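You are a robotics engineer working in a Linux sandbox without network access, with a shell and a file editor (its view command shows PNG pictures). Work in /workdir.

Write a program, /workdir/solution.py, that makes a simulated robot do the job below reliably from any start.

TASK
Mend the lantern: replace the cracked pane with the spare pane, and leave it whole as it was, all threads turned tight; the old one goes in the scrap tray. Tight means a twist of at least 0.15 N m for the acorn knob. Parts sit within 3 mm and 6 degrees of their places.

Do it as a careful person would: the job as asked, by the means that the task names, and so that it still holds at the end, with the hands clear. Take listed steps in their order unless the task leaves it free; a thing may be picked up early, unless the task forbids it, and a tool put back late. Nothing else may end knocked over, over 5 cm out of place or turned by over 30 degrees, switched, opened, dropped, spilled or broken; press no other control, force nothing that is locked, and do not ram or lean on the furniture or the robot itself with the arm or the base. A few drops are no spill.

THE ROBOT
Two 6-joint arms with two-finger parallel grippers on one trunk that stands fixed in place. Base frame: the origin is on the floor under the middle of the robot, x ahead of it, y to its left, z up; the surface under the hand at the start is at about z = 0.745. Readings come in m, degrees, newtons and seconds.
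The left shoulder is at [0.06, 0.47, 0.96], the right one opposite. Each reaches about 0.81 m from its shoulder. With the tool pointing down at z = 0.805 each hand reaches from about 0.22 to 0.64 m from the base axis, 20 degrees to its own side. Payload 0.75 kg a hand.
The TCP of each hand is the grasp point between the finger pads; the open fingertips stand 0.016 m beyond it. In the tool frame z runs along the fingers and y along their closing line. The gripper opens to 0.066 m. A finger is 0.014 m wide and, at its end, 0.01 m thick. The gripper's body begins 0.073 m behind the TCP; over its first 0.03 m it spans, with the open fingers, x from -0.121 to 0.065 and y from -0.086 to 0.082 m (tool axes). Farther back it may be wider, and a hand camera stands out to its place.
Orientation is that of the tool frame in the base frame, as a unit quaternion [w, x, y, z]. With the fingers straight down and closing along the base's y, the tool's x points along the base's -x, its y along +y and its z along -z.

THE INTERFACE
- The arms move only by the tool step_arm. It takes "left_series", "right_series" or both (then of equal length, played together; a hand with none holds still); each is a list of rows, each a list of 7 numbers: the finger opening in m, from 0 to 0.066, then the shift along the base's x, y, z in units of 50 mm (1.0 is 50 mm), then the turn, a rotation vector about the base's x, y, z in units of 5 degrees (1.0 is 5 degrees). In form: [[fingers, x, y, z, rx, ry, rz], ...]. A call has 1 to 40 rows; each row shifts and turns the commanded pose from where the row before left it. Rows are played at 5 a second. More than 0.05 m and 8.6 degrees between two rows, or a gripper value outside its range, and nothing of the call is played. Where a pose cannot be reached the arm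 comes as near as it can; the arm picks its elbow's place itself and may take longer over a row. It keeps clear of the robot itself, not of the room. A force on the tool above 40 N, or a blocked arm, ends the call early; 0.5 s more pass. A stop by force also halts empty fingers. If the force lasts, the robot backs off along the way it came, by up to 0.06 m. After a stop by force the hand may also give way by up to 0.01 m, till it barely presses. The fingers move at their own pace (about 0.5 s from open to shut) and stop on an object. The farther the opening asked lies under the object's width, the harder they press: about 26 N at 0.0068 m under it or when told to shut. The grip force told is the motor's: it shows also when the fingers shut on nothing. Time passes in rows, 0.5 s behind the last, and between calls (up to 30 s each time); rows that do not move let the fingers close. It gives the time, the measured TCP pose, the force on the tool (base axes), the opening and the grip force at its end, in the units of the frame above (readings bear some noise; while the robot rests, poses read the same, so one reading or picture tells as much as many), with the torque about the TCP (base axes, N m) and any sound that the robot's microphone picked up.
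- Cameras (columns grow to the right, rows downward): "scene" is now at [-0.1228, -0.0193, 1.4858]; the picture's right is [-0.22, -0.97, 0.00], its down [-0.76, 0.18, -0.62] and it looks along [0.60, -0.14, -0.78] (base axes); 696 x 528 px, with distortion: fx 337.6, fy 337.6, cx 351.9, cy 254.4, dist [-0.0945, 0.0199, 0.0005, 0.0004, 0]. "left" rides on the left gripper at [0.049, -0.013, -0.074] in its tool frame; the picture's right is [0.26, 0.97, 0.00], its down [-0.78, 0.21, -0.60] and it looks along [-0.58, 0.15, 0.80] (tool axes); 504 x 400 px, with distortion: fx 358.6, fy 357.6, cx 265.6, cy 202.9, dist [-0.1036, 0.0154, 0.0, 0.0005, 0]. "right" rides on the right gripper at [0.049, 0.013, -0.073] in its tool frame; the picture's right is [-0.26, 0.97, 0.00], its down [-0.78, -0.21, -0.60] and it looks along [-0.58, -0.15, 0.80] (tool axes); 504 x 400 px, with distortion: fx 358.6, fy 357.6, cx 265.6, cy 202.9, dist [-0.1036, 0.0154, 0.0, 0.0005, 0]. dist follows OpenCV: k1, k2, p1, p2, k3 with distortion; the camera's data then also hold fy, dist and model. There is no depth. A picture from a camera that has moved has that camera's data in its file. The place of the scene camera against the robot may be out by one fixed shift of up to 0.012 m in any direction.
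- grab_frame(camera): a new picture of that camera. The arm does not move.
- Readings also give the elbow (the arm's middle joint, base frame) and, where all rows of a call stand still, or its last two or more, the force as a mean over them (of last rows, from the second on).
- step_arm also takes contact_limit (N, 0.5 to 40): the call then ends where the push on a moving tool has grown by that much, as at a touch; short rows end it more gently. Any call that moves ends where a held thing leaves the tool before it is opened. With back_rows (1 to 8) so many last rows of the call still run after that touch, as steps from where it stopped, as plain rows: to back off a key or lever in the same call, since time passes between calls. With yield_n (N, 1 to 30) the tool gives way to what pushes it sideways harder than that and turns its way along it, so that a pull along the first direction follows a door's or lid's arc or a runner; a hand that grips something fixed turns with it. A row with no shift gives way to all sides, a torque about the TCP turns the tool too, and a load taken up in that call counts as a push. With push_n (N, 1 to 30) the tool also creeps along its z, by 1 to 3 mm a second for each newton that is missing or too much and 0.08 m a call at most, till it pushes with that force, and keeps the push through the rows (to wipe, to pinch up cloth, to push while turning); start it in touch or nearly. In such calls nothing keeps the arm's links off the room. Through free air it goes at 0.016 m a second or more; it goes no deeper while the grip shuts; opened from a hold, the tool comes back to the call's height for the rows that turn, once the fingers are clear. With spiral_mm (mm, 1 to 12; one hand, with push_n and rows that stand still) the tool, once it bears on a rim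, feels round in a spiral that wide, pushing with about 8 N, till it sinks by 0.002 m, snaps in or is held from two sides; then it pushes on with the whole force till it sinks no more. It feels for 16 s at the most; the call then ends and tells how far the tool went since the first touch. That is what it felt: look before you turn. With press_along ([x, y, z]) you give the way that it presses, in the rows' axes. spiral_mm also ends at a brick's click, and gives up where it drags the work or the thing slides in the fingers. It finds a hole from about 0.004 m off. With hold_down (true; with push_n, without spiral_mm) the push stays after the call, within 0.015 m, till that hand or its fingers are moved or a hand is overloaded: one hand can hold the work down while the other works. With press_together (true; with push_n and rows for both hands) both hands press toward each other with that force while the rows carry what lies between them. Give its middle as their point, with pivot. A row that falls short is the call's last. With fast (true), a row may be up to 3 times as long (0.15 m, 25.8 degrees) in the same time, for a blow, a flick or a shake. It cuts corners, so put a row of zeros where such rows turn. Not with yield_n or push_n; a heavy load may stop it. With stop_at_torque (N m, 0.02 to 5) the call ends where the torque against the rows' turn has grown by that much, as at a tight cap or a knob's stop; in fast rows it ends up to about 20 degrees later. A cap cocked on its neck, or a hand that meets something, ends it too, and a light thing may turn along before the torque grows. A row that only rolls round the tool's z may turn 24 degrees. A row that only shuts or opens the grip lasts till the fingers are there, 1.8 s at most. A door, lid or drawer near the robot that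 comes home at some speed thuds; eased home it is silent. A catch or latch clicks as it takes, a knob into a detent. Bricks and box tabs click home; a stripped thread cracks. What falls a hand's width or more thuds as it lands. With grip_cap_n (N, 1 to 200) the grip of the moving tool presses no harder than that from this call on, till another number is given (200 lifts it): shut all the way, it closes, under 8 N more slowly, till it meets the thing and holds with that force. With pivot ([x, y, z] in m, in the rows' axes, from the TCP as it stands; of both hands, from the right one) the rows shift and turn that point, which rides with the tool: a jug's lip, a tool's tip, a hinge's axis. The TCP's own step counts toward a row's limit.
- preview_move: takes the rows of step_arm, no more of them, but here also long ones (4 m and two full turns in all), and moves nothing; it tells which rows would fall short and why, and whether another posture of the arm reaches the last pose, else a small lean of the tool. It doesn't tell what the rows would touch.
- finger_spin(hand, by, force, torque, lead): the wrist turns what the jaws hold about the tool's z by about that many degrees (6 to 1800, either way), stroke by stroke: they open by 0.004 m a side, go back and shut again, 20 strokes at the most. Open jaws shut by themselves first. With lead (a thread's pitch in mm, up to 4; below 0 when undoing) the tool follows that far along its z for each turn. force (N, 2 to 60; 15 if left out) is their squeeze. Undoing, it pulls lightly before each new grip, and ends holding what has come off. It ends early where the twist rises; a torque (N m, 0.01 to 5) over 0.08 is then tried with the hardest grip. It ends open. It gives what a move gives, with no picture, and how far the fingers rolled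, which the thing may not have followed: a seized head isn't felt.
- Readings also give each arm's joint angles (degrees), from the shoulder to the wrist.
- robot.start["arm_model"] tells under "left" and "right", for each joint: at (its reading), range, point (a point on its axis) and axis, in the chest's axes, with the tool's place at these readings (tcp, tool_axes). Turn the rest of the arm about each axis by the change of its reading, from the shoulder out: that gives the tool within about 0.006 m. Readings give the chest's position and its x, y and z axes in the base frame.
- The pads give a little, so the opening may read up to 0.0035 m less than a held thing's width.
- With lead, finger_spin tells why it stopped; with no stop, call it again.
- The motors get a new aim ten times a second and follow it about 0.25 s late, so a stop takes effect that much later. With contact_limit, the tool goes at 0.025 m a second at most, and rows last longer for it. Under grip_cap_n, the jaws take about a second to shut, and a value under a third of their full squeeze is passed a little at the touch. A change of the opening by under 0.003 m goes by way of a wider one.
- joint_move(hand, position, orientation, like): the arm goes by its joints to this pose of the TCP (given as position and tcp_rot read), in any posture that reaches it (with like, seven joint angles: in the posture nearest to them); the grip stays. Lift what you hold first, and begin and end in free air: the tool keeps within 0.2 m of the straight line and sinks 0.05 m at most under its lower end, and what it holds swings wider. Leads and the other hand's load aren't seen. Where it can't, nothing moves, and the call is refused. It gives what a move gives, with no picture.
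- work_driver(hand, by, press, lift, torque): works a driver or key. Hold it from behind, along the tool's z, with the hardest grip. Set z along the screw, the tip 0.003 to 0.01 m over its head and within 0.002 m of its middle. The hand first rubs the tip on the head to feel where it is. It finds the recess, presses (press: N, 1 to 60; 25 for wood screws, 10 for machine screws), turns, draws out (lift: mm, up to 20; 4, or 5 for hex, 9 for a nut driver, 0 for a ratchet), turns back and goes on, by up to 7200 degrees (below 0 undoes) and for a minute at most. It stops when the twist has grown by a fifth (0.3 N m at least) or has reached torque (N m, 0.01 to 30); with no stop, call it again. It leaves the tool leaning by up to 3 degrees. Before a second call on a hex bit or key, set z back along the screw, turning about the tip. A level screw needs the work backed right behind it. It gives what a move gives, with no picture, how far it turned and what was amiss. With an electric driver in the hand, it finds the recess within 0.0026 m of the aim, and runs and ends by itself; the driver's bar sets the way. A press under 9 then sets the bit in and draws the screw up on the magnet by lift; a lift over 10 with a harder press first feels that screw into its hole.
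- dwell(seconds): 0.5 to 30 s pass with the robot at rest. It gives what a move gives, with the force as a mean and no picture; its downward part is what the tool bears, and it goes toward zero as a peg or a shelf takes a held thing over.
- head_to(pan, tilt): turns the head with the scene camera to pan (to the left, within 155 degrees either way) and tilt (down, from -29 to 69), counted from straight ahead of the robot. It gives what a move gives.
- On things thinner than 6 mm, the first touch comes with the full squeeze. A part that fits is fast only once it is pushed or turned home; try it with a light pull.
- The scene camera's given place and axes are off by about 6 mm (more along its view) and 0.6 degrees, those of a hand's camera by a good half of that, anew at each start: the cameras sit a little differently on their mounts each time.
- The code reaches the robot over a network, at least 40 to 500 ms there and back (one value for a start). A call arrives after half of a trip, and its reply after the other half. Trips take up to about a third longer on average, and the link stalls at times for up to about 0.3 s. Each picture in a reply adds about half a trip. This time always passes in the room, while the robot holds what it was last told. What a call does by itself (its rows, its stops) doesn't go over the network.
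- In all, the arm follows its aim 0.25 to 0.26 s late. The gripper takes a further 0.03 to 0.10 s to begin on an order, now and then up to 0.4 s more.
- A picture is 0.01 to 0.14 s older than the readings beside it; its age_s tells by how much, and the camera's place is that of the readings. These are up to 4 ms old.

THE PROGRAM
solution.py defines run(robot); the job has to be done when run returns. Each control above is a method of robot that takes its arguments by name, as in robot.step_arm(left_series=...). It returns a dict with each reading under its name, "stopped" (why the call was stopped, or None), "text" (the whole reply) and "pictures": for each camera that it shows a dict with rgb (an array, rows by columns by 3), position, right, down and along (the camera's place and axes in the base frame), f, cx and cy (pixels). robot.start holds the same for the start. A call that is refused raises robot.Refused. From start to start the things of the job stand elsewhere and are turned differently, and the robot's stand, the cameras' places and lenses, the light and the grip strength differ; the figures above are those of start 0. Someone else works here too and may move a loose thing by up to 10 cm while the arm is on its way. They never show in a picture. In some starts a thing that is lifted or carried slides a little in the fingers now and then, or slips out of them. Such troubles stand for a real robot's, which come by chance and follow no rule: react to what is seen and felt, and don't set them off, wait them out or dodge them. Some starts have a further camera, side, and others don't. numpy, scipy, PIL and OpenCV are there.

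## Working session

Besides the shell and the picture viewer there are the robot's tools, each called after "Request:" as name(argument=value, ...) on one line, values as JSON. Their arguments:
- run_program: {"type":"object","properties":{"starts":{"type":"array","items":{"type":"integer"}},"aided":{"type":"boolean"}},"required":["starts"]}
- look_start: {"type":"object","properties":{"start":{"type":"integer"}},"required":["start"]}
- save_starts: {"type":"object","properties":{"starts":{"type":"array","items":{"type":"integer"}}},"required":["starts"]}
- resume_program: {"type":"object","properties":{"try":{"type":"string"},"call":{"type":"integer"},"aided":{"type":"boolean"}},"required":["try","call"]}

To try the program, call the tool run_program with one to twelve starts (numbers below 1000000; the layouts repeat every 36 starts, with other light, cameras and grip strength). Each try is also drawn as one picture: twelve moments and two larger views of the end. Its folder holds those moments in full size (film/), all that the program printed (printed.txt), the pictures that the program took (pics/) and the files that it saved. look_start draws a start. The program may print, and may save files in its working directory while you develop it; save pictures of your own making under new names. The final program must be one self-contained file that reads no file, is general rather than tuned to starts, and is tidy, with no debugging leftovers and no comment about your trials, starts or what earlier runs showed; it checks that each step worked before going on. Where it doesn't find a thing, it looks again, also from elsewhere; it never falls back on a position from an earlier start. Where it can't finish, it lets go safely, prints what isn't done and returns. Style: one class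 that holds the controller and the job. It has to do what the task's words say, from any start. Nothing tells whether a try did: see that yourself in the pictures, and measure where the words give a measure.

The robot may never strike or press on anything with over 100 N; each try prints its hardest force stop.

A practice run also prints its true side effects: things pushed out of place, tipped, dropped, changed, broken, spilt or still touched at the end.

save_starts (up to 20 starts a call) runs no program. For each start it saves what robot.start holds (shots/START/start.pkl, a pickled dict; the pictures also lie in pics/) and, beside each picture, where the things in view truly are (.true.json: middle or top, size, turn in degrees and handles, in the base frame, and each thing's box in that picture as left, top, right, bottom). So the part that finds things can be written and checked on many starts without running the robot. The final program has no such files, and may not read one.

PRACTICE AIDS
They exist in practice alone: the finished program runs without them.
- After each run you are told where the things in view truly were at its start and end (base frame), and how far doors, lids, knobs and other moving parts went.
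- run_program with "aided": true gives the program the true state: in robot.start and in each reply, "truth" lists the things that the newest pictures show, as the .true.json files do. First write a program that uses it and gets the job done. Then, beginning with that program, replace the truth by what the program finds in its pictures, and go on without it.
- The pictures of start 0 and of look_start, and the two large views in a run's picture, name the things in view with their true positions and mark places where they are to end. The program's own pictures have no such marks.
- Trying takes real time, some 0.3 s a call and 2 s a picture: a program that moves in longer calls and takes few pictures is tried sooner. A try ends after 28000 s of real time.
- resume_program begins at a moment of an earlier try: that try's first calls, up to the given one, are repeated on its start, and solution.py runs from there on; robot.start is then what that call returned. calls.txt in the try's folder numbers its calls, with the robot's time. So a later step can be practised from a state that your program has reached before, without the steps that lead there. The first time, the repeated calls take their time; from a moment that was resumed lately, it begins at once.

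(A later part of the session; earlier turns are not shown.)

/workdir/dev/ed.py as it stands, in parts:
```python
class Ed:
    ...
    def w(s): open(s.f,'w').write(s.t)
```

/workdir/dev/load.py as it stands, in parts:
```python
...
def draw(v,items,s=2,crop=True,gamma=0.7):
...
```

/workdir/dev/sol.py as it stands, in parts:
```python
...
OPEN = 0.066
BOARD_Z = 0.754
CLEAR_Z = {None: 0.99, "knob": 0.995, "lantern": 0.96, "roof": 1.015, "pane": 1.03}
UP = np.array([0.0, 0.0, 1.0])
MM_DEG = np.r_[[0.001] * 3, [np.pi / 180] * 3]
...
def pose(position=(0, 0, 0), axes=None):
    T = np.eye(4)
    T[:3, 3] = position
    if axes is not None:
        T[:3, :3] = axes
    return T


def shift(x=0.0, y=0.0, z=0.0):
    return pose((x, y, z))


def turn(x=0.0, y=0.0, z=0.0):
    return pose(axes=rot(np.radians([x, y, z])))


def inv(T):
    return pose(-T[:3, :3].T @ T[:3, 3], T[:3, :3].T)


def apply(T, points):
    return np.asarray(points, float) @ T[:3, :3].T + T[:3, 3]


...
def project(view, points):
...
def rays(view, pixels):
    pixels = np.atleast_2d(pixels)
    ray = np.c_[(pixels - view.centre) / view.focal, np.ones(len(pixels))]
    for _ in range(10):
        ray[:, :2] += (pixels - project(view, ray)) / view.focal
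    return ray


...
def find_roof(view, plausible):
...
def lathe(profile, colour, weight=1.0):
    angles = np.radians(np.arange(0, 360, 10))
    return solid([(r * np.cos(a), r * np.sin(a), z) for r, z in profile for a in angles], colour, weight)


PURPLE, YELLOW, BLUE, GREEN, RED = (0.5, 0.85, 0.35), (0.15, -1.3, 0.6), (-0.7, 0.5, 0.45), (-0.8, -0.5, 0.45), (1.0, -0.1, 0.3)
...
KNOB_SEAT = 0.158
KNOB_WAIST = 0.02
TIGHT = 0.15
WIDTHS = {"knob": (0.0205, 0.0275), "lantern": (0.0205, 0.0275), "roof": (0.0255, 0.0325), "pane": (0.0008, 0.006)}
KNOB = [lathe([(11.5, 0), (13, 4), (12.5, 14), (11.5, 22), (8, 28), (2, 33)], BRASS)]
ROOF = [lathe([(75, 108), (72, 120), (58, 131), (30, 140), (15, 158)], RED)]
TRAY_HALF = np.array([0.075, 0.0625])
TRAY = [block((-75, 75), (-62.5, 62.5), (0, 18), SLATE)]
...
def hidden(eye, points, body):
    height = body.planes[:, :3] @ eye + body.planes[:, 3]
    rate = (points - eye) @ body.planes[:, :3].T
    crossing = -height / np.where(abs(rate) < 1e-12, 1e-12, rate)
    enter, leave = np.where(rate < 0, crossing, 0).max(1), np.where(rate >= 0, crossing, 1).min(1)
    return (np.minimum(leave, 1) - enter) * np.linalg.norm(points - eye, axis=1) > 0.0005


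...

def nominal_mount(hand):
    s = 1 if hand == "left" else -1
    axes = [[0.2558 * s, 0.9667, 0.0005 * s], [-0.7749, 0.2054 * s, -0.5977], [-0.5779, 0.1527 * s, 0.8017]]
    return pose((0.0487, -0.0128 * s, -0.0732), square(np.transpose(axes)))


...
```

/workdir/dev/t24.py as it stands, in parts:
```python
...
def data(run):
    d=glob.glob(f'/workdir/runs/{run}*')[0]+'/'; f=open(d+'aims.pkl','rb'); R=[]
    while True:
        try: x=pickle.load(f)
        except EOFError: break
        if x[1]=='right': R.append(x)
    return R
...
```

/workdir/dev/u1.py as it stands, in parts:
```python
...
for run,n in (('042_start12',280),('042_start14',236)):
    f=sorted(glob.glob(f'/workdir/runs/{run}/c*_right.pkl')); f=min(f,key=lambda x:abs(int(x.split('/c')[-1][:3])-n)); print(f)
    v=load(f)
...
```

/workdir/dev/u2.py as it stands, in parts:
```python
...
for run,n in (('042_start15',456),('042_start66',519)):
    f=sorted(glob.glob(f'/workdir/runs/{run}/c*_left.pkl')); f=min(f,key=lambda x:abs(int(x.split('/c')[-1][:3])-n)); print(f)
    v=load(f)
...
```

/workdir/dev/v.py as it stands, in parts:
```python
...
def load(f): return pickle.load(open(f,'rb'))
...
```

View /workdir/dev/a.png

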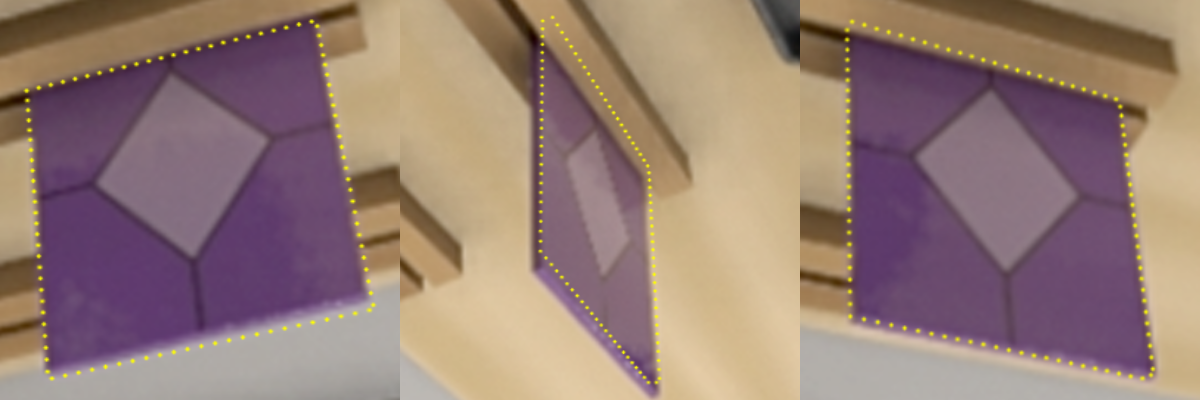

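```bash
cd /workdir; dev/rg 042_start14 84 100 110; cat > dev/u4.py <<'E'
import sys,pickle,glob,numpy as np
# report jumps of things far from both hands, and roof-frame yaw changes
for d in sorted(sum((glob.glob(f'/workdir/runs/{p}*') for p in sys.argv[1:]),[])):
    f=open(d+'/calls.pkl','rb'); last={}; out=[]; lastrel=0; hands=None
    while True:
        try: n,name,k,r=pickle.load(f)
        except EOFError: break
        if 'left_position' in r: prev=hands; hands=np.array([r['left_position'],r['right_position']])
        T={t['name']:t for t in r.get('truth') or [] if 'centre' in t}
        for nm,t in T.items():
            c=np.array(t['centre'])
            if nm in last and np.linalg.norm(c-last[nm])>0.012 and hands is not None and prev is not None and min(np.linalg.norm(hands-c,axis=1).min(),np.linalg.norm(prev-last[nm],axis=1).min())>0.13 and 'pane' not in nm.replace('spare pane','').replace('cracked pane','') and 'candle' not in nm:
                out.append(f'#{n} {nm} moved {((c-last[nm])*1e3).round()}')
            last[nm]=c
        if 'lantern frame' in T and 'toadstool roof' in T and abs(T['toadstool roof']['centre'][2]-0.887)<0.004:
            rel=(T['toadstool roof']['yaw']-T['lantern frame']['yaw']+180)%360-180
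            if abs(rel-lastrel)>=2: out.append(f'#{n}:{rel:.0f}'); lastrel=rel
    print(d.split('/')[-1],*out)
E
python3 dev/u4.py 040 041 042
```

```text
#84 L 2 p=374.9 18.3 933.1 F=8 -10 1 Tz=-0.02 w=49.5 gf=0
#85 L 2 p=374.6 18.8 933.0 F=8 -11 1 Tz=0.01 w=49.5 gf=0
#86 L 2 p=374.3 19.2 934.6 F=-0 1 -2 Tz=0.02 w=44.8 gf=0
#87 L 11 p=374.9 19.5 934.1 F=7 -9 1 Tz=0.02 w=44.8 gf=0
#88 L 2 grip_cap_n=200 p=374.4 19.8 934.7 F=-1 1 -1 Tz=0.01 w=24.9 gf=33
#89 L 4 p=374.1 19.9 934.2 F=-3 4 11 Tz=-0.02 w=24.9 gf=33
#90 L 8 p=374.3 20.2 934.2 F=-1 2 13 Tz=0.0 w=24.9 gf=33
#91 L 4 p=374.0 20.2 934.3 F=-1 1 0 Tz=0.04 w=24.9 gf=33
#92 pic left
  > stroke = False
#93 L 2 p=374.0 19.9 934.3 F=5 -7 2 Tz=0.01 w=44.9 gf=0
#94 L 4 p=374.1 20.2 936.9 F=-1 3 -2 Tz=0.01 w=44.9 gf=0
#95 L 2 p=374.7 19.8 935.8 F=3 -3 2 Tz=0.02 w=44.9 gf=0
#96 L 2 p=373.7 20.8 930.0 F=3 -6 2 Tz=0.02 w=44.9 gf=0
#97 L 2 grip_cap_n=20 p=372.4 21.0 928.2 F=-1 1 0 Tz=-0.01 w=25.0 gf=18
#98 L 4 p=372.5 21.0 928.0 F=4 -6 9 Tz=0.0 w=25.0 gf=18
#99 L 22 p=373.3 19.5 928.6 F=3 -4 6 Tz=-0.03 w=23.3 gf=18
#100 L 4 p=373.4 19.5 928.6 F=-2 3 -3 Tz=0.01 w=23.3 gf=18
040_start30 #2 folded green t-shirt moved [ 10.   4. -21.] #50 scrap tray moved [-19. -24.   0.] #52 folded green t-shirt moved [-10.  -4.  21.] #53 folded green t-shirt moved [ 10.   4. -21.] #66 cracked pane moved [-87. -55.   0.] #81 folded green t-shirt moved [-10.  -4.  21.] #85 folded green t-shirt moved [ 10.   4. -21.] #86 folded green t-shirt moved [-10.  -4.  21.] #94 folded green t-shirt moved [ 10.   4. -21.] #100 folded green t-shirt moved [-10.  -4.  21.] #181 folded green t-shirt moved [ 10.   4. -21.] #192 folded green t-shirt moved [-10.  -4.  21.] #194 folded green t-shirt moved [ 10.   4. -21.] #207 folded green t-shirt moved [-10.  -4.  21.]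 #210 folded green t-shirt moved [ 10.   4. -21.] #264 folded green t-shirt moved [-10.  -4.  21.] #265 folded green t-shirt moved [ 10.   4. -21.] #284 folded green t-shirt moved [-10.  -4.  21.] #287 folded green t-shirt moved [ 10.   4. -21.] #361 folded green t-shirt moved [-10.  -4.  21.] #363 folded green t-shirt moved [ 10.   4. -21.] #382 folded green t-shirt moved [-10.  -4.  21.] #395 folded green t-shirt moved [ 10.   4. -21.] #404 folded green t-shirt moved [-10.  -4.  21.] #406 folded green t-shirt moved [ 10.   4. -21.] #429 folded green t-shirt moved [-10.  -4.  21.] #609 folded green t-shirt moved [ 10.   4. -21.] #615 folded green t-shirt moved [-10.  -4.  21.] #623 folded green t-shirt moved [ 10.   4. -21.] #646 folded green t-shirt moved [-10.  -4.  21.] #648 folded green t-shirt moved [ 10.   4. -21.]
040_start35 #8 folded green t-shirt moved [-10.  -5.  21.] #10 folded green t-shirt moved [ 10.   5. -21.]
041_start10 #32 folded green t-shirt moved [-10.  -4.  21.] #34 folded green t-shirt moved [ 10.   4. -21.] #57 folded green t-shirt moved [-10.  -4.  21.] #59 folded green t-shirt moved [ 10.   4. -21.] #74 folded green t-shirt moved [-10.  -4.  21.] #76 folded green t-shirt moved [ 10.   4. -21.] #198 folded green t-shirt moved [-10.  -4.  21.] #199 folded green t-shirt moved [ 10.   4. -21.] #352 folded green t-shirt moved [-10.  -4.  21.] #354 folded green t-shirt moved [ 10.   4. -21.] #367 folded green t-shirt moved [-10.  -4.  21.] #369 folded green t-shirt moved [ 10.   4. -21.]
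041_start11 #7 folded green t-shirt moved [-10.  -4.  21.] #10 folded green t-shirt moved [ 10.   4. -21.] #11 folded green t-shirt moved [-10.  -4.  21.] #20 folded green t-shirt moved [ 10.   4. -21.] #38 folded green t-shirt moved [-10.  -4.  21.] #45 folded green t-shirt moved [ 10.   4. -21.] #47 folded green t-shirt moved [-10.  -4.  21.] #80 folded green t-shirt moved [ 10.   4. -21.] #86 folded green t-shirt moved [-10.  -4.  21.] #88 folded green t-shirt moved [ 10.   4. -21.] #190 folded green t-shirt moved [-10.  -4.  21.] #194 folded green t-shirt moved [ 10.   4. -21.] #211 folded green t-shirt moved [-10.  -4.  21.] #213 folded green t-shirt moved [ 10.   4. -21.] #228 folded green t-shirt moved [-10.  -4.  21.] #229 folded green t-shirt moved [ 10.   4. -21.] #287 folded green t-shirt moved [-10.  -4.  21.] #291 folded green t-shirt moved [ 10.   4. -21.] #293 folded green t-shirt moved [-10.  -4.  21.] #411 folded green t-shirt moved [ 10.   4. -21.] #430 folded green t-shirt moved [-10.  -4.  21.] #443 folded green t-shirt moved [ 10.   4. -21.] #462 folded green t-shirt moved [-10.  -4.  21.] #464 folded green t-shirt moved [ 10.   4. -21.] #489 folded green t-shirt moved [-10.  -4.  21.] #492 folded green t-shirt moved [ 10.   4. -21.] #652 folded green t-shirt moved [-10.  -4.  21.] #653 folded green t-shirt moved [ 10.   4. -21.] #657 folded green t-shirt moved [-10.  -4.  21.] #659 folded green t-shirt moved [ 10.   4. -21.]
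041_start66 #260 folded green t-shirt moved [-10.  -4.  21.] #261 folded green t-shirt moved [ 10.   4. -21.] #473 folded green t-shirt moved [-10.  -4.  21.] #477 folded green t-shirt moved [ 10.   4. -21.] #533 folded green t-shirt moved [-10.  -4.  21.] #537 folded green t-shirt moved [ 10.   4. -21.] #585 folded green t-shirt moved [-10.  -4.  21.] #589 folded green t-shirt moved [ 10.   4. -21.]
041_start7 #59 folded green t-shirt moved [-10.  -4.  21.] #62 folded green t-shirt moved [ 10.   4. -21.] #79 folded green t-shirt moved [-10.  -4.  21.] #82 folded green t-shirt moved [ 10.   4. -21.] #151 folded green t-shirt moved [-10.  -4.  21.] #168 folded green t-shirt moved [ 10.   4. -21.] #175 folded green t-shirt moved [-10.  -4.  21.] #183 folded green t-shirt moved [ 10.   4. -21.] #196 folded green t-shirt moved [-10.  -4.  21.] #198 folded green t-shirt moved [ 10.   4. -21.] #212 folded green t-shirt moved [-10.  -4.  21.] #215 folded green t-shirt moved [ 10.   4. -21.]
041_start8 #2 folded green t-shirt moved [ 10.   4. -21.] #64 folded green t-shirt moved [-10.  -4.  21.] #66 folded green t-shirt moved [ 10.   4. -21.] #597:2
041_start9 #10 folded green t-shirt moved [-10.  -5.  21.] #12 folded green t-shirt moved [ 10.   5. -21.] #32 folded green t-shirt moved [-10.  -5.  21.] #34 folded green t-shirt moved [ 10.   5. -21.] #44 folded green t-shirt moved [-10.  -5.  21.] #48 folded green t-shirt moved [ 10.   5. -21.] #72 folded green t-shirt moved [-10.  -5.  21.] #74 folded green t-shirt moved [ 10.   5. -21.] #85 folded green t-shirt moved [-10.  -5.  21.] #87 folded green t-shirt moved [ 10.   5. -21.] #361 folded green t-shirt moved [-10.  -5.  21.] #363 folded green t-shirt moved [ 10.   5. -21.] #375 folded green t-shirt moved [-10.  -5.  21.] #377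 folded green t-shirt moved [ 10.   5. -21.]
042_start12 #16 folded green t-shirt moved [-10.  -4.  21.] #18 folded green t-shirt moved [ 10.   4. -21.] #32 folded green t-shirt moved [-10.  -4.  21.] #34 folded green t-shirt moved [ 10.   4. -21.] #79 folded green t-shirt moved [-10.  -4.  21.] #81 folded green t-shirt moved [ 10.   4. -21.] #99 folded green t-shirt moved [-10.  -4.  21.] #101 folded green t-shirt moved [ 10.   4. -21.] #135 folded green t-shirt moved [-10.  -4.  21.] #137 folded green t-shirt moved [ 10.   4. -21.] #300 folded green t-shirt moved [-10.  -4.  21.] #302 folded green t-shirt moved [ 10.   4. -21.] #367 folded green t-shirt moved [-10.  -4.  21.] #369 folded green t-shirt moved [ 10.   4. -21.] #430 folded green t-shirt moved [-10.  -4.  21.] #432 folded green t-shirt moved [ 10.   4. -21.]
042_start13 #9 folded green t-shirt moved [-10.  -4.  21.] #10 folded green t-shirt moved [ 10.   4. -21.] #32 folded green t-shirt moved [-10.  -4.  21.] #34 folded green t-shirt moved [ 10.   4. -21.] #59 folded green t-shirt moved [-10.  -4.  21.] #61 folded green t-shirt moved [ 10.   4. -21.] #76 folded green t-shirt moved [-10.  -4.  21.] #78 folded green t-shirt moved [ 10.   4. -21.] #236 folded green t-shirt moved [-10.  -4.  21.] #237 folded green t-shirt moved [ 10.   4. -21.] #307 folded green t-shirt moved [-10.  -4.  21.] #309 folded green t-shirt moved [ 10.   4. -21.] #345 folded green t-shirt moved [-10.  -4.  21.] #347 folded green t-shirt moved [ 10.   4. -21.] #381 folded green t-shirt moved [-10.  -4.  21.] #383 folded green t-shirt moved [ 10.   4. -21.]
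042_start14 #11 folded green t-shirt moved [-10.  -4.  21.] #20 folded green t-shirt moved [ 10.   4. -21.] #55 folded green t-shirt moved [-10.  -4.  21.] #65 cracked pane moved [-44. -21.   0.] #66 folded green t-shirt moved [ 10.   4. -21.] #67 folded green t-shirt moved [-10.  -4.  21.] #72 folded green t-shirt moved [ 10.   4. -21.] #78 folded green t-shirt moved [-10.  -4.  21.] #80 folded green t-shirt moved [ 10.   4. -21.] #97:17 #195 folded green t-shirt moved [-10.  -4.  21.] #197 folded green t-shirt moved [ 10.   4. -21.] #222 folded green t-shirt moved [-10.  -4.  21.] #238 folded green t-shirt moved [ 10.   4. -21.] #250 folded green t-shirt moved [-10.  -4.  21.] #251 folded green t-shirt moved [ 10.   4. -21.] #270 folded green t-shirt moved [-10.  -4.  21.] #285 folded green t-shirt moved [ 10.   4. -21.] #299 folded green t-shirt moved [-10.  -4.  21.] #300 folded green t-shirt moved [ 10.   4. -21.] #319 folded green t-shirt moved [-10.  -4.  21.] #334 folded green t-shirt moved [ 10.   4. -21.] #341:15 #348 folded green t-shirt moved [-10.  -4.  21.] #349 folded green t-shirt moved [ 10.   4. -21.] #368 folded green t-shirt moved [-10.  -4.  21.] #384 folded green t-shirt moved [ 10.   4. -21.] #392:13
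042_start15 #32 folded green t-shirt moved [-10.  -4.  21.] #34 folded green t-shirt moved [ 10.   4. -21.] #45 folded green t-shirt moved [-10.  -4.  21.] #47 folded green t-shirt moved [ 10.   4. -21.] #57 folded green t-shirt moved [-10.  -4.  21.] #60 folded green t-shirt moved [ 10.   4. -21.] #75 folded green t-shirt moved [-10.  -4.  21.] #79 folded green t-shirt moved [ 10.   4. -21.] #174 folded green t-shirt moved [-10.  -4.  21.] #180 folded green t-shirt moved [ 10.   4. -21.] #190 folded green t-shirt moved [-10.  -4.  21.] #192 folded green t-shirt moved [ 10.   4. -21.] #351 folded green t-shirt moved [-10.  -4.  21.] #353 folded green t-shirt moved [ 10.   4. -21.] #379 folded green t-shirt moved [-10.  -4.  21.] #381 folded green t-shirt moved [ 10.   4. -21.] #396 folded green t-shirt moved [-10.  -4.  21.] #398 folded green t-shirt moved [ 10.   4. -21.] #423 folded green t-shirt moved [-10.  -4.  21.] #426 folded green t-shirt moved [ 10.   4. -21.] #429 folded green t-shirt moved [-10.  -4.  21.] #432 folded green t-shirt moved [ 10.   4. -21.] #445:2 #448 folded green t-shirt moved [-10.  -4.  21.] #451 folded green t-shirt moved [ 10.   4. -21.] #466 folded green t-shirt moved [-10.  -4.  21.] #468 folded green t-shirt moved [ 10.   4. -21.] #489 folded green t-shirt moved [-10.  -4.  21.] #491 folded green t-shirt moved [ 10.   4. -21.] #512 folded green t-shirt moved [-10.  -4.  21.] #514 folded green t-shirt moved [ 10.   4. -21.]
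042_start16 #53 folded green t-shirt moved [-10.  -5.  21.] #61 folded green t-shirt moved [ 10.   5. -21.] #78 folded green t-shirt moved [-10.  -5.  21.] #82 folded green t-shirt moved [ 10.   5. -21.] #84 folded green t-shirt moved [-10.  -5.  21.] #101 folded green t-shirt moved [ 10.   5. -21.] #147 folded green t-shirt moved [-10.  -5.  21.] #150 folded green t-shirt moved [ 10.   5. -21.] #163 folded green t-shirt moved [-10.  -5.  21.] #171 folded green t-shirt moved [ 10.   5. -21.] #179 folded green t-shirt moved [-10.  -5.  21.] #181 folded green t-shirt moved [ 10.   5. -21.] #194 folded green t-shirt moved [-10.  -5.  21.] #199 folded green t-shirt moved [ 10.   5. -21.] #272 folded green t-shirt moved [-10.  -5.  21.] #275 folded green t-shirt moved [ 10.   5. -21.] #326 folded green t-shirt moved [-10.  -5.  21.] #328 folded green t-shirt moved [ 10.   5. -21.] #343 folded green t-shirt moved [-10.  -5.  21.] #351 folded green t-shirt moved [ 10.   5. -21.] #362 folded green t-shirt moved [-10.  -5.  21.] #365 folded green t-shirt moved [ 10.   5. -21.] #377 folded green t-shirt moved [-10.  -5.  21.] #397 folded green t-shirt moved [ 10.   5. -21.] #401 folded green t-shirt moved [-10.  -5.  21.] #404 folded green t-shirt moved [ 10.   5. -21.] #405 folded green t-shirt moved [-10.  -5.  21.] #410 folded green t-shirt moved [ 10.   5. -21.] #412 folded green t-shirt moved [-10.  -5.  21.] #415 folded green t-shirt moved [ 10.   5. -21.] #529 folded green t-shirt moved [-10.  -5.  21.] #531 folded green t-shirt moved [ 10.   5. -21.] #536 folded green t-shirt moved [-10.  -5.  21.] #538 folded green t-shirt moved [ 10.   5. -21.]
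042_start17 #2 folded green t-shirt moved [ 10.   4. -21.] #32 folded green t-shirt moved [-10.  -4.  21.] #34 folded green t-shirt moved [ 10.   4. -21.] #423:-4 #425:-6 #455:-1
042_start66 #65 folded green t-shirt moved [-10.  -4.  21.] #67 folded green t-shirt moved [ 10.   4. -21.] #265 folded green t-shirt moved [-10.  -4.  21.] #266 folded green t-shirt moved [ 10.   4. -21.] #368 folded green t-shirt moved [-10.  -4.  21.] #370 folded green t-shirt moved [ 10.   4. -21.] #415 folded green t-shirt moved [-10.  -4.  21.] #417 folded green t-shirt moved [ 10.   4. -21.] #457 folded green t-shirt moved [-10.  -4.  21.] #459 folded green t-shirt moved [ 10.   4. -21.] #474 folded green t-shirt moved [-10.  -4.  21.] #476 folded green t-shirt moved [ 10.   4. -21.] #545:-2 #549 folded green t-shirt moved [-10.  -4.  21.] #550 folded green t-shirt moved [ 10.   4. -21.]
042_start7 #65 folded green t-shirt moved [-10.  -4.  21.] #68 folded green t-shirt moved [ 10.   4. -21.] #73 folded green t-shirt moved [-10.  -4.  21.] #75 folded green t-shirt moved [ 10.   4. -21.] #85 folded green t-shirt moved [-10.  -4.  21.] #88 folded green t-shirt moved [ 10.   4. -21.] #91 folded green t-shirt moved [-10.  -4.  21.] #92 folded green t-shirt moved [ 10.   4. -21.] #179 folded green t-shirt moved [-10.  -4.  21.] #185 folded green t-shirt moved [ 10.   4. -21.] #193 folded green t-shirt moved [-10.  -4.  21.] #195 folded green t-shirt moved [ 10.   4. -21.] #268 folded green t-shirt moved [-10.  -4.  21.] #271 folded green t-shirt moved [ 10.   4. -21.] #348 folded green t-shirt moved [-10.  -4.  21.] #350 folded green t-shirt moved [ 10.   4. -21.] #366 folded green t-shirt moved [-10.  -4.  21.] #373 folded green t-shirt moved [ 10.   4. -21.] #385:2 #386:4 #391 folded green t-shirt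 moved [-10.  -4.  21.] #394 folded green t-shirt moved [ 10.   4. -21.] #406 folded green t-shirt moved [-10.  -4.  21.] #420 folded green t-shirt moved [ 10.   4. -21.] #434 folded green t-shirt moved [-10.  -4.  21.] #436 folded green t-shirt moved [ 10.   4. -21.] #576 folded green t-shirt moved [-10.  -4.  21.] #580 folded green t-shirt moved [ 10.   4. -21.]
```

```bash
cd /workdir; sed -i "s/and 'candle' not in nm/and 'candle' not in nm and 'shirt' not in nm/" dev/u4.py; dev/tt 042_start7 378 392 frame roof | cut -c1-120; dev/rg 042_start7 382 388 100; dev/tt 042_start17 418 428 frame roof | cut -c1-120;  dev/rg 042_start17 420 427 100; cd dev; cat > u5.py <<'E'
from load import *
from sol import *
ims=[]
for f in sorted(glob.glob('/workdir/runs/042_start14/c2[01]*_left.pkl')):
    v=load(f); p=project(v,apply(inv(v.pose),[[0.316,0.301,0.757]]))[0]
    if (p>0).all() and (p<[504,400]).all():
        print(f[-14:],p); im=v.rgb[...,::-1].copy(); im[:160,:160]=cv2.resize(cv2.getRectSubPix(im,(50,50),tuple(map(float,p))),(160,160),interpolation=cv2.INTER_CUBIC); ims.append(im)
ims=ims[:2]
v=load('/workdir/runs/042_start15/c188_left.pkl'); ims.append(v.rgb[...,::-1])
cv2.imwrite('a.png',np.hstack(ims))
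E
python3 u5.py
```

```text
378 step frame [418, 64, 838] y-118.0 t0 | roof [418, 65, 896] y-117.0 t0
379 step frame [418, 64, 838] y-118.0 t0 | roof [418, 65, 894] y-117.0 t1
380 step frame [418, 64, 838] y-118.0 t0 | roof [418, 65, 892] y-117.0 t1
381 step frame [417, 64, 839] y-118.0 t0 | roof [417, 65, 891] y-117.0 t0
382 step frame [417, 64, 839] y-118.0 t0 | roof [417, 65, 890] y-117.0 t0
383 step frame [417, 64, 839] y-118.0 t0 | roof [416, 65, 890] y-117.0 t0
384 step frame [417, 65, 839] y-118.0 t0 | roof [416, 66, 889] y-117.0 t1
385 step frame [416, 64, 839] y-119.0 t0 | roof [416, 65, 889] y-117.0 t1
386 step frame [414, 64, 839] y-121.0 t0 | roof [414, 65, 888] y-117.0 t1
387 step frame [414, 64, 839] y-121.0 t0 | roof [413, 65, 887] y-118.0 t1
388 step frame [414, 64, 838] y-121.0 t0 | roof [413, 64, 888] y-118.0 t1
390 step frame [414, 64, 838] y-121.0 t0 | roof [413, 64, 887] y-118.0 t0
#382 L 4 p=415.3 63.8 919.1 F=5 -6 1 Tz=0.01 w=28.7 gf=30
#383 L 4 p=415.2 63.9 918.9 F=4 -6 1 Tz=-0.01 w=28.7 gf=30
#384 L 4 p=414.9 64.3 918.3 F=2 -2 -0 Tz=-0.01 w=28.7 gf=29
#385 L 4 p=414.5 64.2 918.0 F=2 -2 2 Tz=-0.03 w=28.7 gf=30
#386 L 4 p=412.5 63.8 916.8 F=4 -5 5 Tz=-0.11 w=28.7 gf=30
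#387 L 4 p=412.0 63.6 916.6 F=-0 -1 4 Tz=-0.06 w=28.7 gf=30
#388 L 4 p=412.1 63.0 916.5 F=6 -6 -0 Tz=0.01 w=28.7 gf=30
418 step frame [469, 89, 838] y-123.0 t0 | roof [468, 90, 897] y-123.0 t0
419 step frame [469, 89, 838] y-123.0 t0 | roof [468, 90, 894] y-123.0 t0
420 step frame [468, 90, 839] y-122.0 t0 | roof [468, 90, 892] y-123.0 t1
421 step frame [468, 90, 839] y-122.0 t0 | roof [467, 91, 892] y-123.0 t1
422 step frame [469, 93, 839] y-119.0 t0 | roof [469, 94, 891] y-123.0 t2
423 step frame [469, 94, 838] y-119.0 t0 | roof [469, 94, 890] y-123.0 t2
424 step frame [469, 95, 838] y-118.0 t0 | roof [469, 95, 890] y-123.0 t2
425 step frame [469, 96, 838] y-117.0 t0 | roof [469, 97, 889] y-123.0 t2
426 step frame [469, 97, 839] y-116.0 t0 | roof [468, 97, 888] y-122.0 t1
427 step frame [469, 97, 838] y-116.0 t0 | roof [469, 98, 888] y-122.0 t1
#420 L 4 p=464.3 87.0 926.3 F=5 -6 2 Tz=-0.01 w=28.4 gf=30
#421 L 4 p=464.1 87.4 925.4 F=7 -6 1 Tz=-0.04 w=28.4 gf=30
#422 L 4 p=465.2 89.9 924.2 F=7 -5 1 Tz=0.02 w=28.4 gf=30
#423 L 4 p=465.2 90.6 923.9 F=6 -4 2 Tz=0.0 w=28.4 gf=30
#424 L 4 p=465.0 91.3 923.1 F=6 -6 3 Tz=0.03 w=28.4 gf=30
#425 L 4 p=464.9 92.6 921.7 F=5 -3 5 Tz=-0.05 w=28.4 gf=30
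#426 L 4 p=464.4 93.5 921.4 F=2 -0 4 Tz=0.09 w=28.5 gf=30
#427 L 4 p=464.8 93.7 921.7 F=6 -5 1 Tz=-0.03 w=28.5 gf=30
/c209_left.pkl [381.3022  84.0616]
```

View /workdir/dev/a.png

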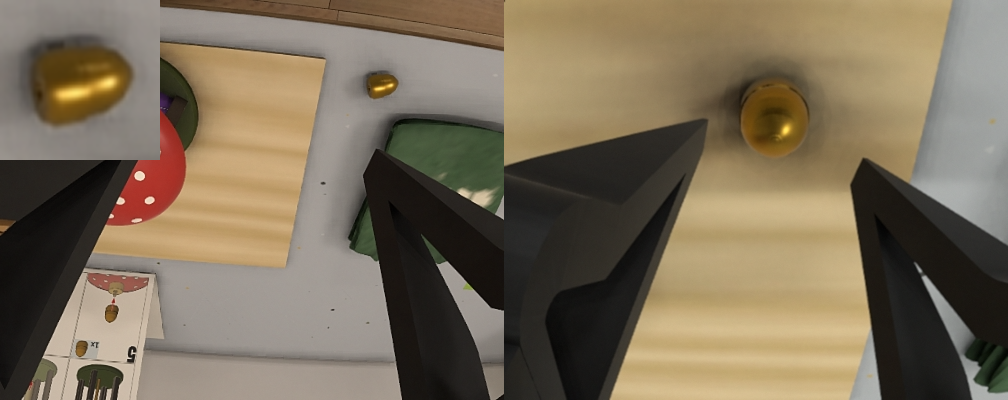

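```bash
cd /workdir/dev; cat > u6.py <<'E'
from load import *
from sol import *
def brass_mask(rgb):
    light=np.log(cv2.GaussianBlur(rgb,(0,0),0.8).astype(np.float32)+10)
    red,blue=light[...,0]-light[...,1],light[...,2]-light[...,1]
    return (blue<-0.75)&(red>0.12)&(red<0.75)
ims=[]
for run,f in (('042_start16',-1),('042_start17',-1),('042_start7',-1)):
    v=load(sorted(glob.glob(f'/workdir/runs/{run}/c*_right.pkl'))[f]) if run!='042_start17' else load([x for x in sorted(glob.glob(f'/workdir/runs/{run}/c*_right.pkl')) if int(x.split('/c')[-1][:3])<601][-1])
    r=find_roof(v,lambda T:True); T=v.pose@r@shift(z=KNOB_SEAT)
    ims.append(cv2.resize(draw(v,[(KNOB,T)],s=6),(300,300)))
    c=project(v,apply(inv(v.pose)@T,[[0,0,0.016]]))[0]
    ims.append(cv2.resize(cv2.getRectSubPix(np.repeat(brass_mask(v.rgb)[...,None],3,2).astype(np.uint8)*255,(70,70),tuple(map(float,c))),(300,300),interpolation=0))
row=[]
for f in ('042_start15/c188_left','042_start14/c209_left','042_start15/c390_left'):
    v=load(f'/workdir/runs/{f}.pkl'); im=v.rgb[...,::-1].copy(); m=brass_mask(v.rgb); im[m&~(cv2.erode(m.astype(np.uint8),np.ones((3,3)))>0)]=(255,0,255); row.append(cv2.resize(im,(600,476)))
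cv2.imwrite('a.png',np.vstack([np.hstack(ims),np.hstack(row)]))
E
python3 u6.py
```

```text
(no output)
```

View /workdir/dev/a.png

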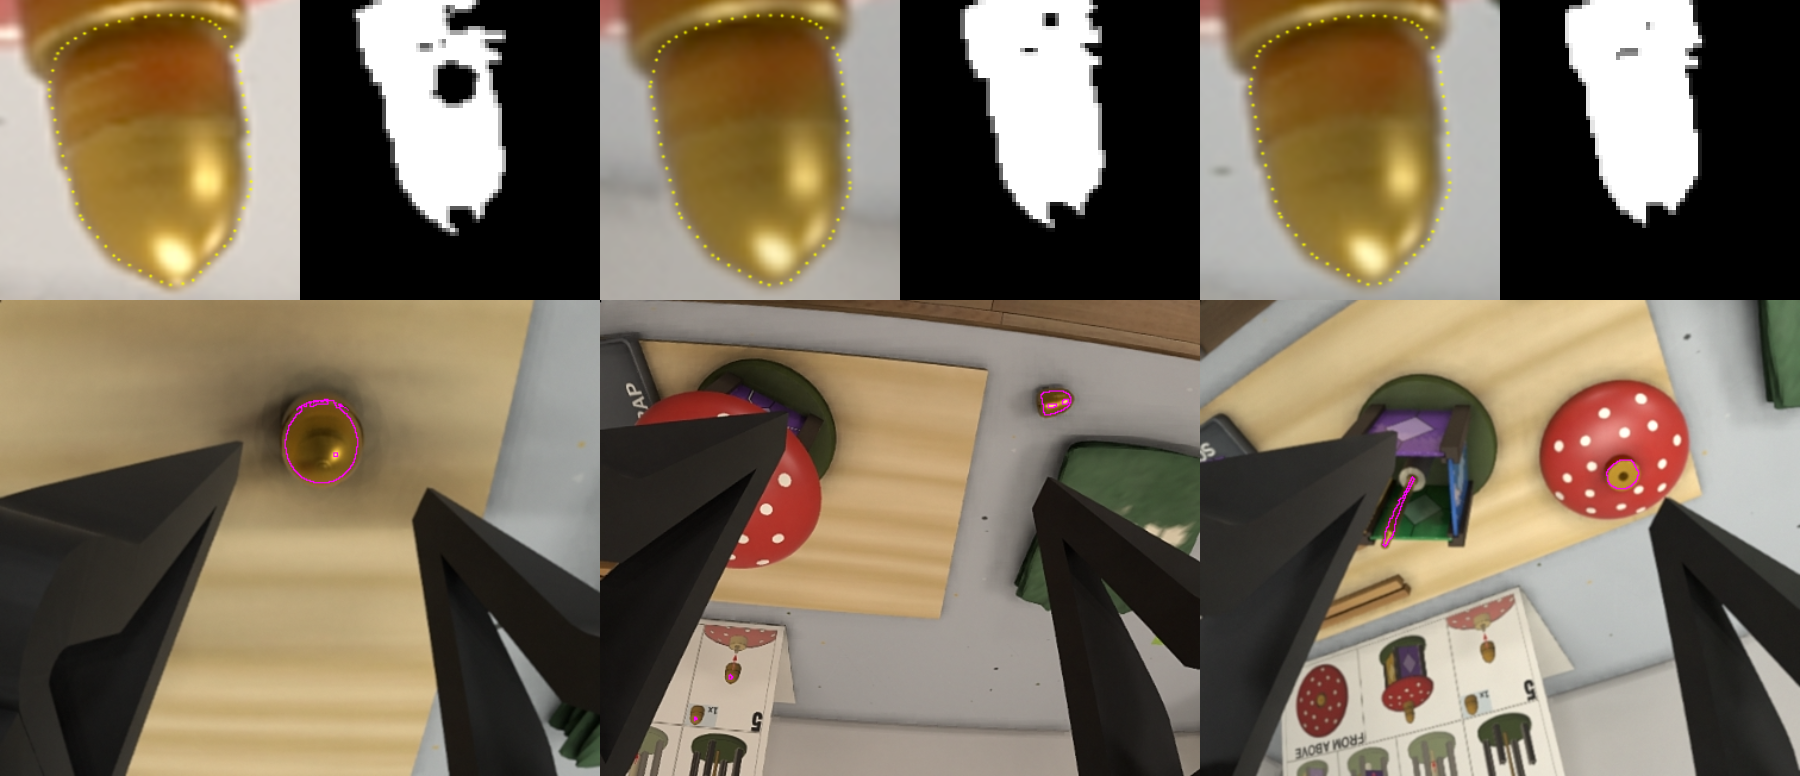

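```bash
cd /workdir/dev; cat ed.py; cp top.py top_v4.py; cp cls.py cls_v4.py; cat > e.py <<'E'
from ed import Ed
t=Ed('top.py')
t.r('KNOB_WAIST = 0.02\n','KNOB_WAIST = 0.0225\n')
t.r('BOARD_Z = 0.754\n','BOARD_Z = 0.754\nTABLE_Z = 0.745\n')
t.r('''TRAY_HALF =''','''LANTERN = [lathe([(72, 0), (78, 120), (20, 195)], RED)]
KNOB_MIDDLE = (0, 0, 0.014)
KNOB_POSTURES = [np.eye(4)] + [shift(z=0.0127) @ turn(z=yaw) @ turn(y=92) @ shift(z=-0.014) for yaw in range(0, 360, 15)]
WHITE = np.array([1.06, 1.0, 0.895])
TRAY_HALF =''')
t.r('''def nominal_mount(hand):''','''def brass_mask(rgb):
    light = np.log(cv2.GaussianBlur(rgb, (0, 0), 0.8).astype(np.float32) + 10)
    red, blue = light[..., 0] - light[..., 1], light[..., 2] - light[..., 1]
    return ((blue < -0.72) & (red > 0.12) & (red < 0.8)).astype(np.uint8)


def patches(mask):
    contours, _ = cv2.findContours(cv2.dilate(mask, np.ones((3, 3))), cv2.RETR_EXTERNAL, cv2.CHAIN_APPROX_SIMPLE)
    return [cv2.convexHull(contour.astype(np.float32)) for contour in contours if cv2.contourArea(contour) > 60]


def shadow(view, body, T):
    return cv2.convexHull(project(view, apply(inv(view.pose) @ T, body.points)).astype(np.float32))


def overlap(a, b):
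    common = cv2.intersectConvexConvex(a, b)[0]
    return common / (cv2.contourArea(a) + cv2.contourArea(b) - common)


def under(view, polygon, z):
    moments = cv2.moments(polygon)
    ray = view.pose[:3, :3] @ rays(view, np.array([moments["m10"], moments["m01"]]) / max(moments["m00"], 1e-9))[0]
    return view.pose[:3, 3] + ray * (z - view.pose[2, 3]) / min(ray[2], -1e-3)


def match_patches(views, polygons, body, T):
    z = apply(T, body.points.mean(0))[2]
    T = shift(*under(views[0], polygons[0], z)[:2] - T[:2, 3]) @ T
    for _ in range(2):
        T = shift(*np.mean([under(view, polygon, z) - under(view, shadow(view, body, T), z) for view, polygon in zip(views, polygons)], axis=0)) @ T
    return np.mean([overlap(polygon, shadow(view, body, T)) for view, polygon in zip(views, polygons)]), T


def nominal_mount(hand):''')
t.w()
E
python3 e.py; ./mk; cat > u7.py <<'E'
import sys
from load import *
from sol import *
# knob candidates against truth over recorded pictures
np.random.seed(0); res=[]
for run in sys.argv[1:]:
  for d in sorted(glob.glob(f'/workdir/runs/{run}*')):
    for f in sorted(glob.glob(d+'/c*_left.pkl')+glob.glob(d+'/c*_right.pkl'))[::2]:
        v=load(f); T={t['name']:t for t in v.truth or [] if 'centre' in t}
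        if 'lantern frame' not in T: continue
        L=pose((*T['lantern frame']['centre'][:2],BOARD_Z)); bl=[(LANTERN[0],L)]
        if 'toadstool roof' in T: bl.append((ROOF[0],pose(np.array(T['toadstool roof']['centre'])-[0,0,0.133])))
        k=T.get('acorn knob')
        for p in patches(brass_mask(v.rgb)):
            pt=under(v,p,BOARD_Z+0.01)
            if not(0.15<pt[0]<0.75 and abs(pt[1])<0.6) or any(hidden(apply(inv(P),v.pose[:3,3]),apply(inv(P),pt[None]),b)[0] for b,P in bl): continue
            sc=[match_patches([v],[p],KNOB[0],shift(z=BOARD_Z)@P) for P in KNOB_POSTURES[:1]+KNOB_POSTURES[1::2]]
            i=int(np.argmax([s[0] for s in sc])); true=k is not None and np.linalg.norm(pt[:2]-k['centre'][:2])<0.03 and k['centre'][2]<0.8
            res.append((true,sc[i][0],sc[0][0],i,np.linalg.norm(sc[0][1][:2,3]-k['centre'][:2])*1e3 if true else 0,np.linalg.norm(pt-v.pose[:3,3]),f[14:]))
A=np.array([r[:6] for r in res],float)
t=A[A[:,0]>0]; print('true',len(t),np.percentile(t[:,1],[0,10,50,90]),'upright score',np.percentile(t[:,2],[0,10,50,90]),'err',np.percentile(t[:,4],[10,50,90]),'upright best',(t[:,3]==0).mean())
n=A[A[:,0]==0]; print('false',len(n),np.sort(n[:,1])[::-1][:12])
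print([ (round(r[1],2),r[6]) for r in sorted(res,key=lambda r:-r[1]) if not r[0]][:5])
E
time python3 u7.py 042
```

```text
class Ed:
    def __init__(s,f): s.f='/workdir/dev/'+f; s.t=open(s.f).read()
    def r(s,a,b):
        assert s.t.count(a)==1,(s.t.count(a),a); s.t=s.t.replace(a,b); return s
    def fn(s,name,new,indent=4):
        import re
        p=' '*indent; m=re.search(rf'^{p}def {name}\(.*?(?=^{p}def |^{p}# |^\S|\Z)' if indent else rf'^def {name}\(.*?(?=^\S|\Z)',s.t,re.S|re.M); assert m,name
        old=m.group(0); tail=old[len(old.rstrip('\n')):]
        s.t=s.t[:m.start()]+(new.strip('\n')+tail if new.strip() else '')+s.t[m.end():]; return s
    def w(s): open(s.f,'w').write(s.t)
true 57 [0.2371 0.6421 0.8565 0.9403] upright score [0.2371 0.6421 0.8565 0.9323] err [0.4522 3.5855 7.0308] upright best 0.8947368421052632
false 137 [0.3945 0.382  0.3789 0.3198 0.3177 0.3061 0.2989 0.2974 0.2915 0.2908 0.2903 0.2871]
[(np.float64(0.39), '042_start12/c020_right.pkl'), (np.float64(0.38), '042_start12/c384_right.pkl'), (np.float64(0.38), '042_start12/c447_right.pkl'), (np.float64(0.32), '042_start12/c093_right.pkl'), (np.float64(0.32), '042_start12/c375_right.pkl')]
real	0m24.434s
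user	0m21.303s
sys	0m1.981s
```

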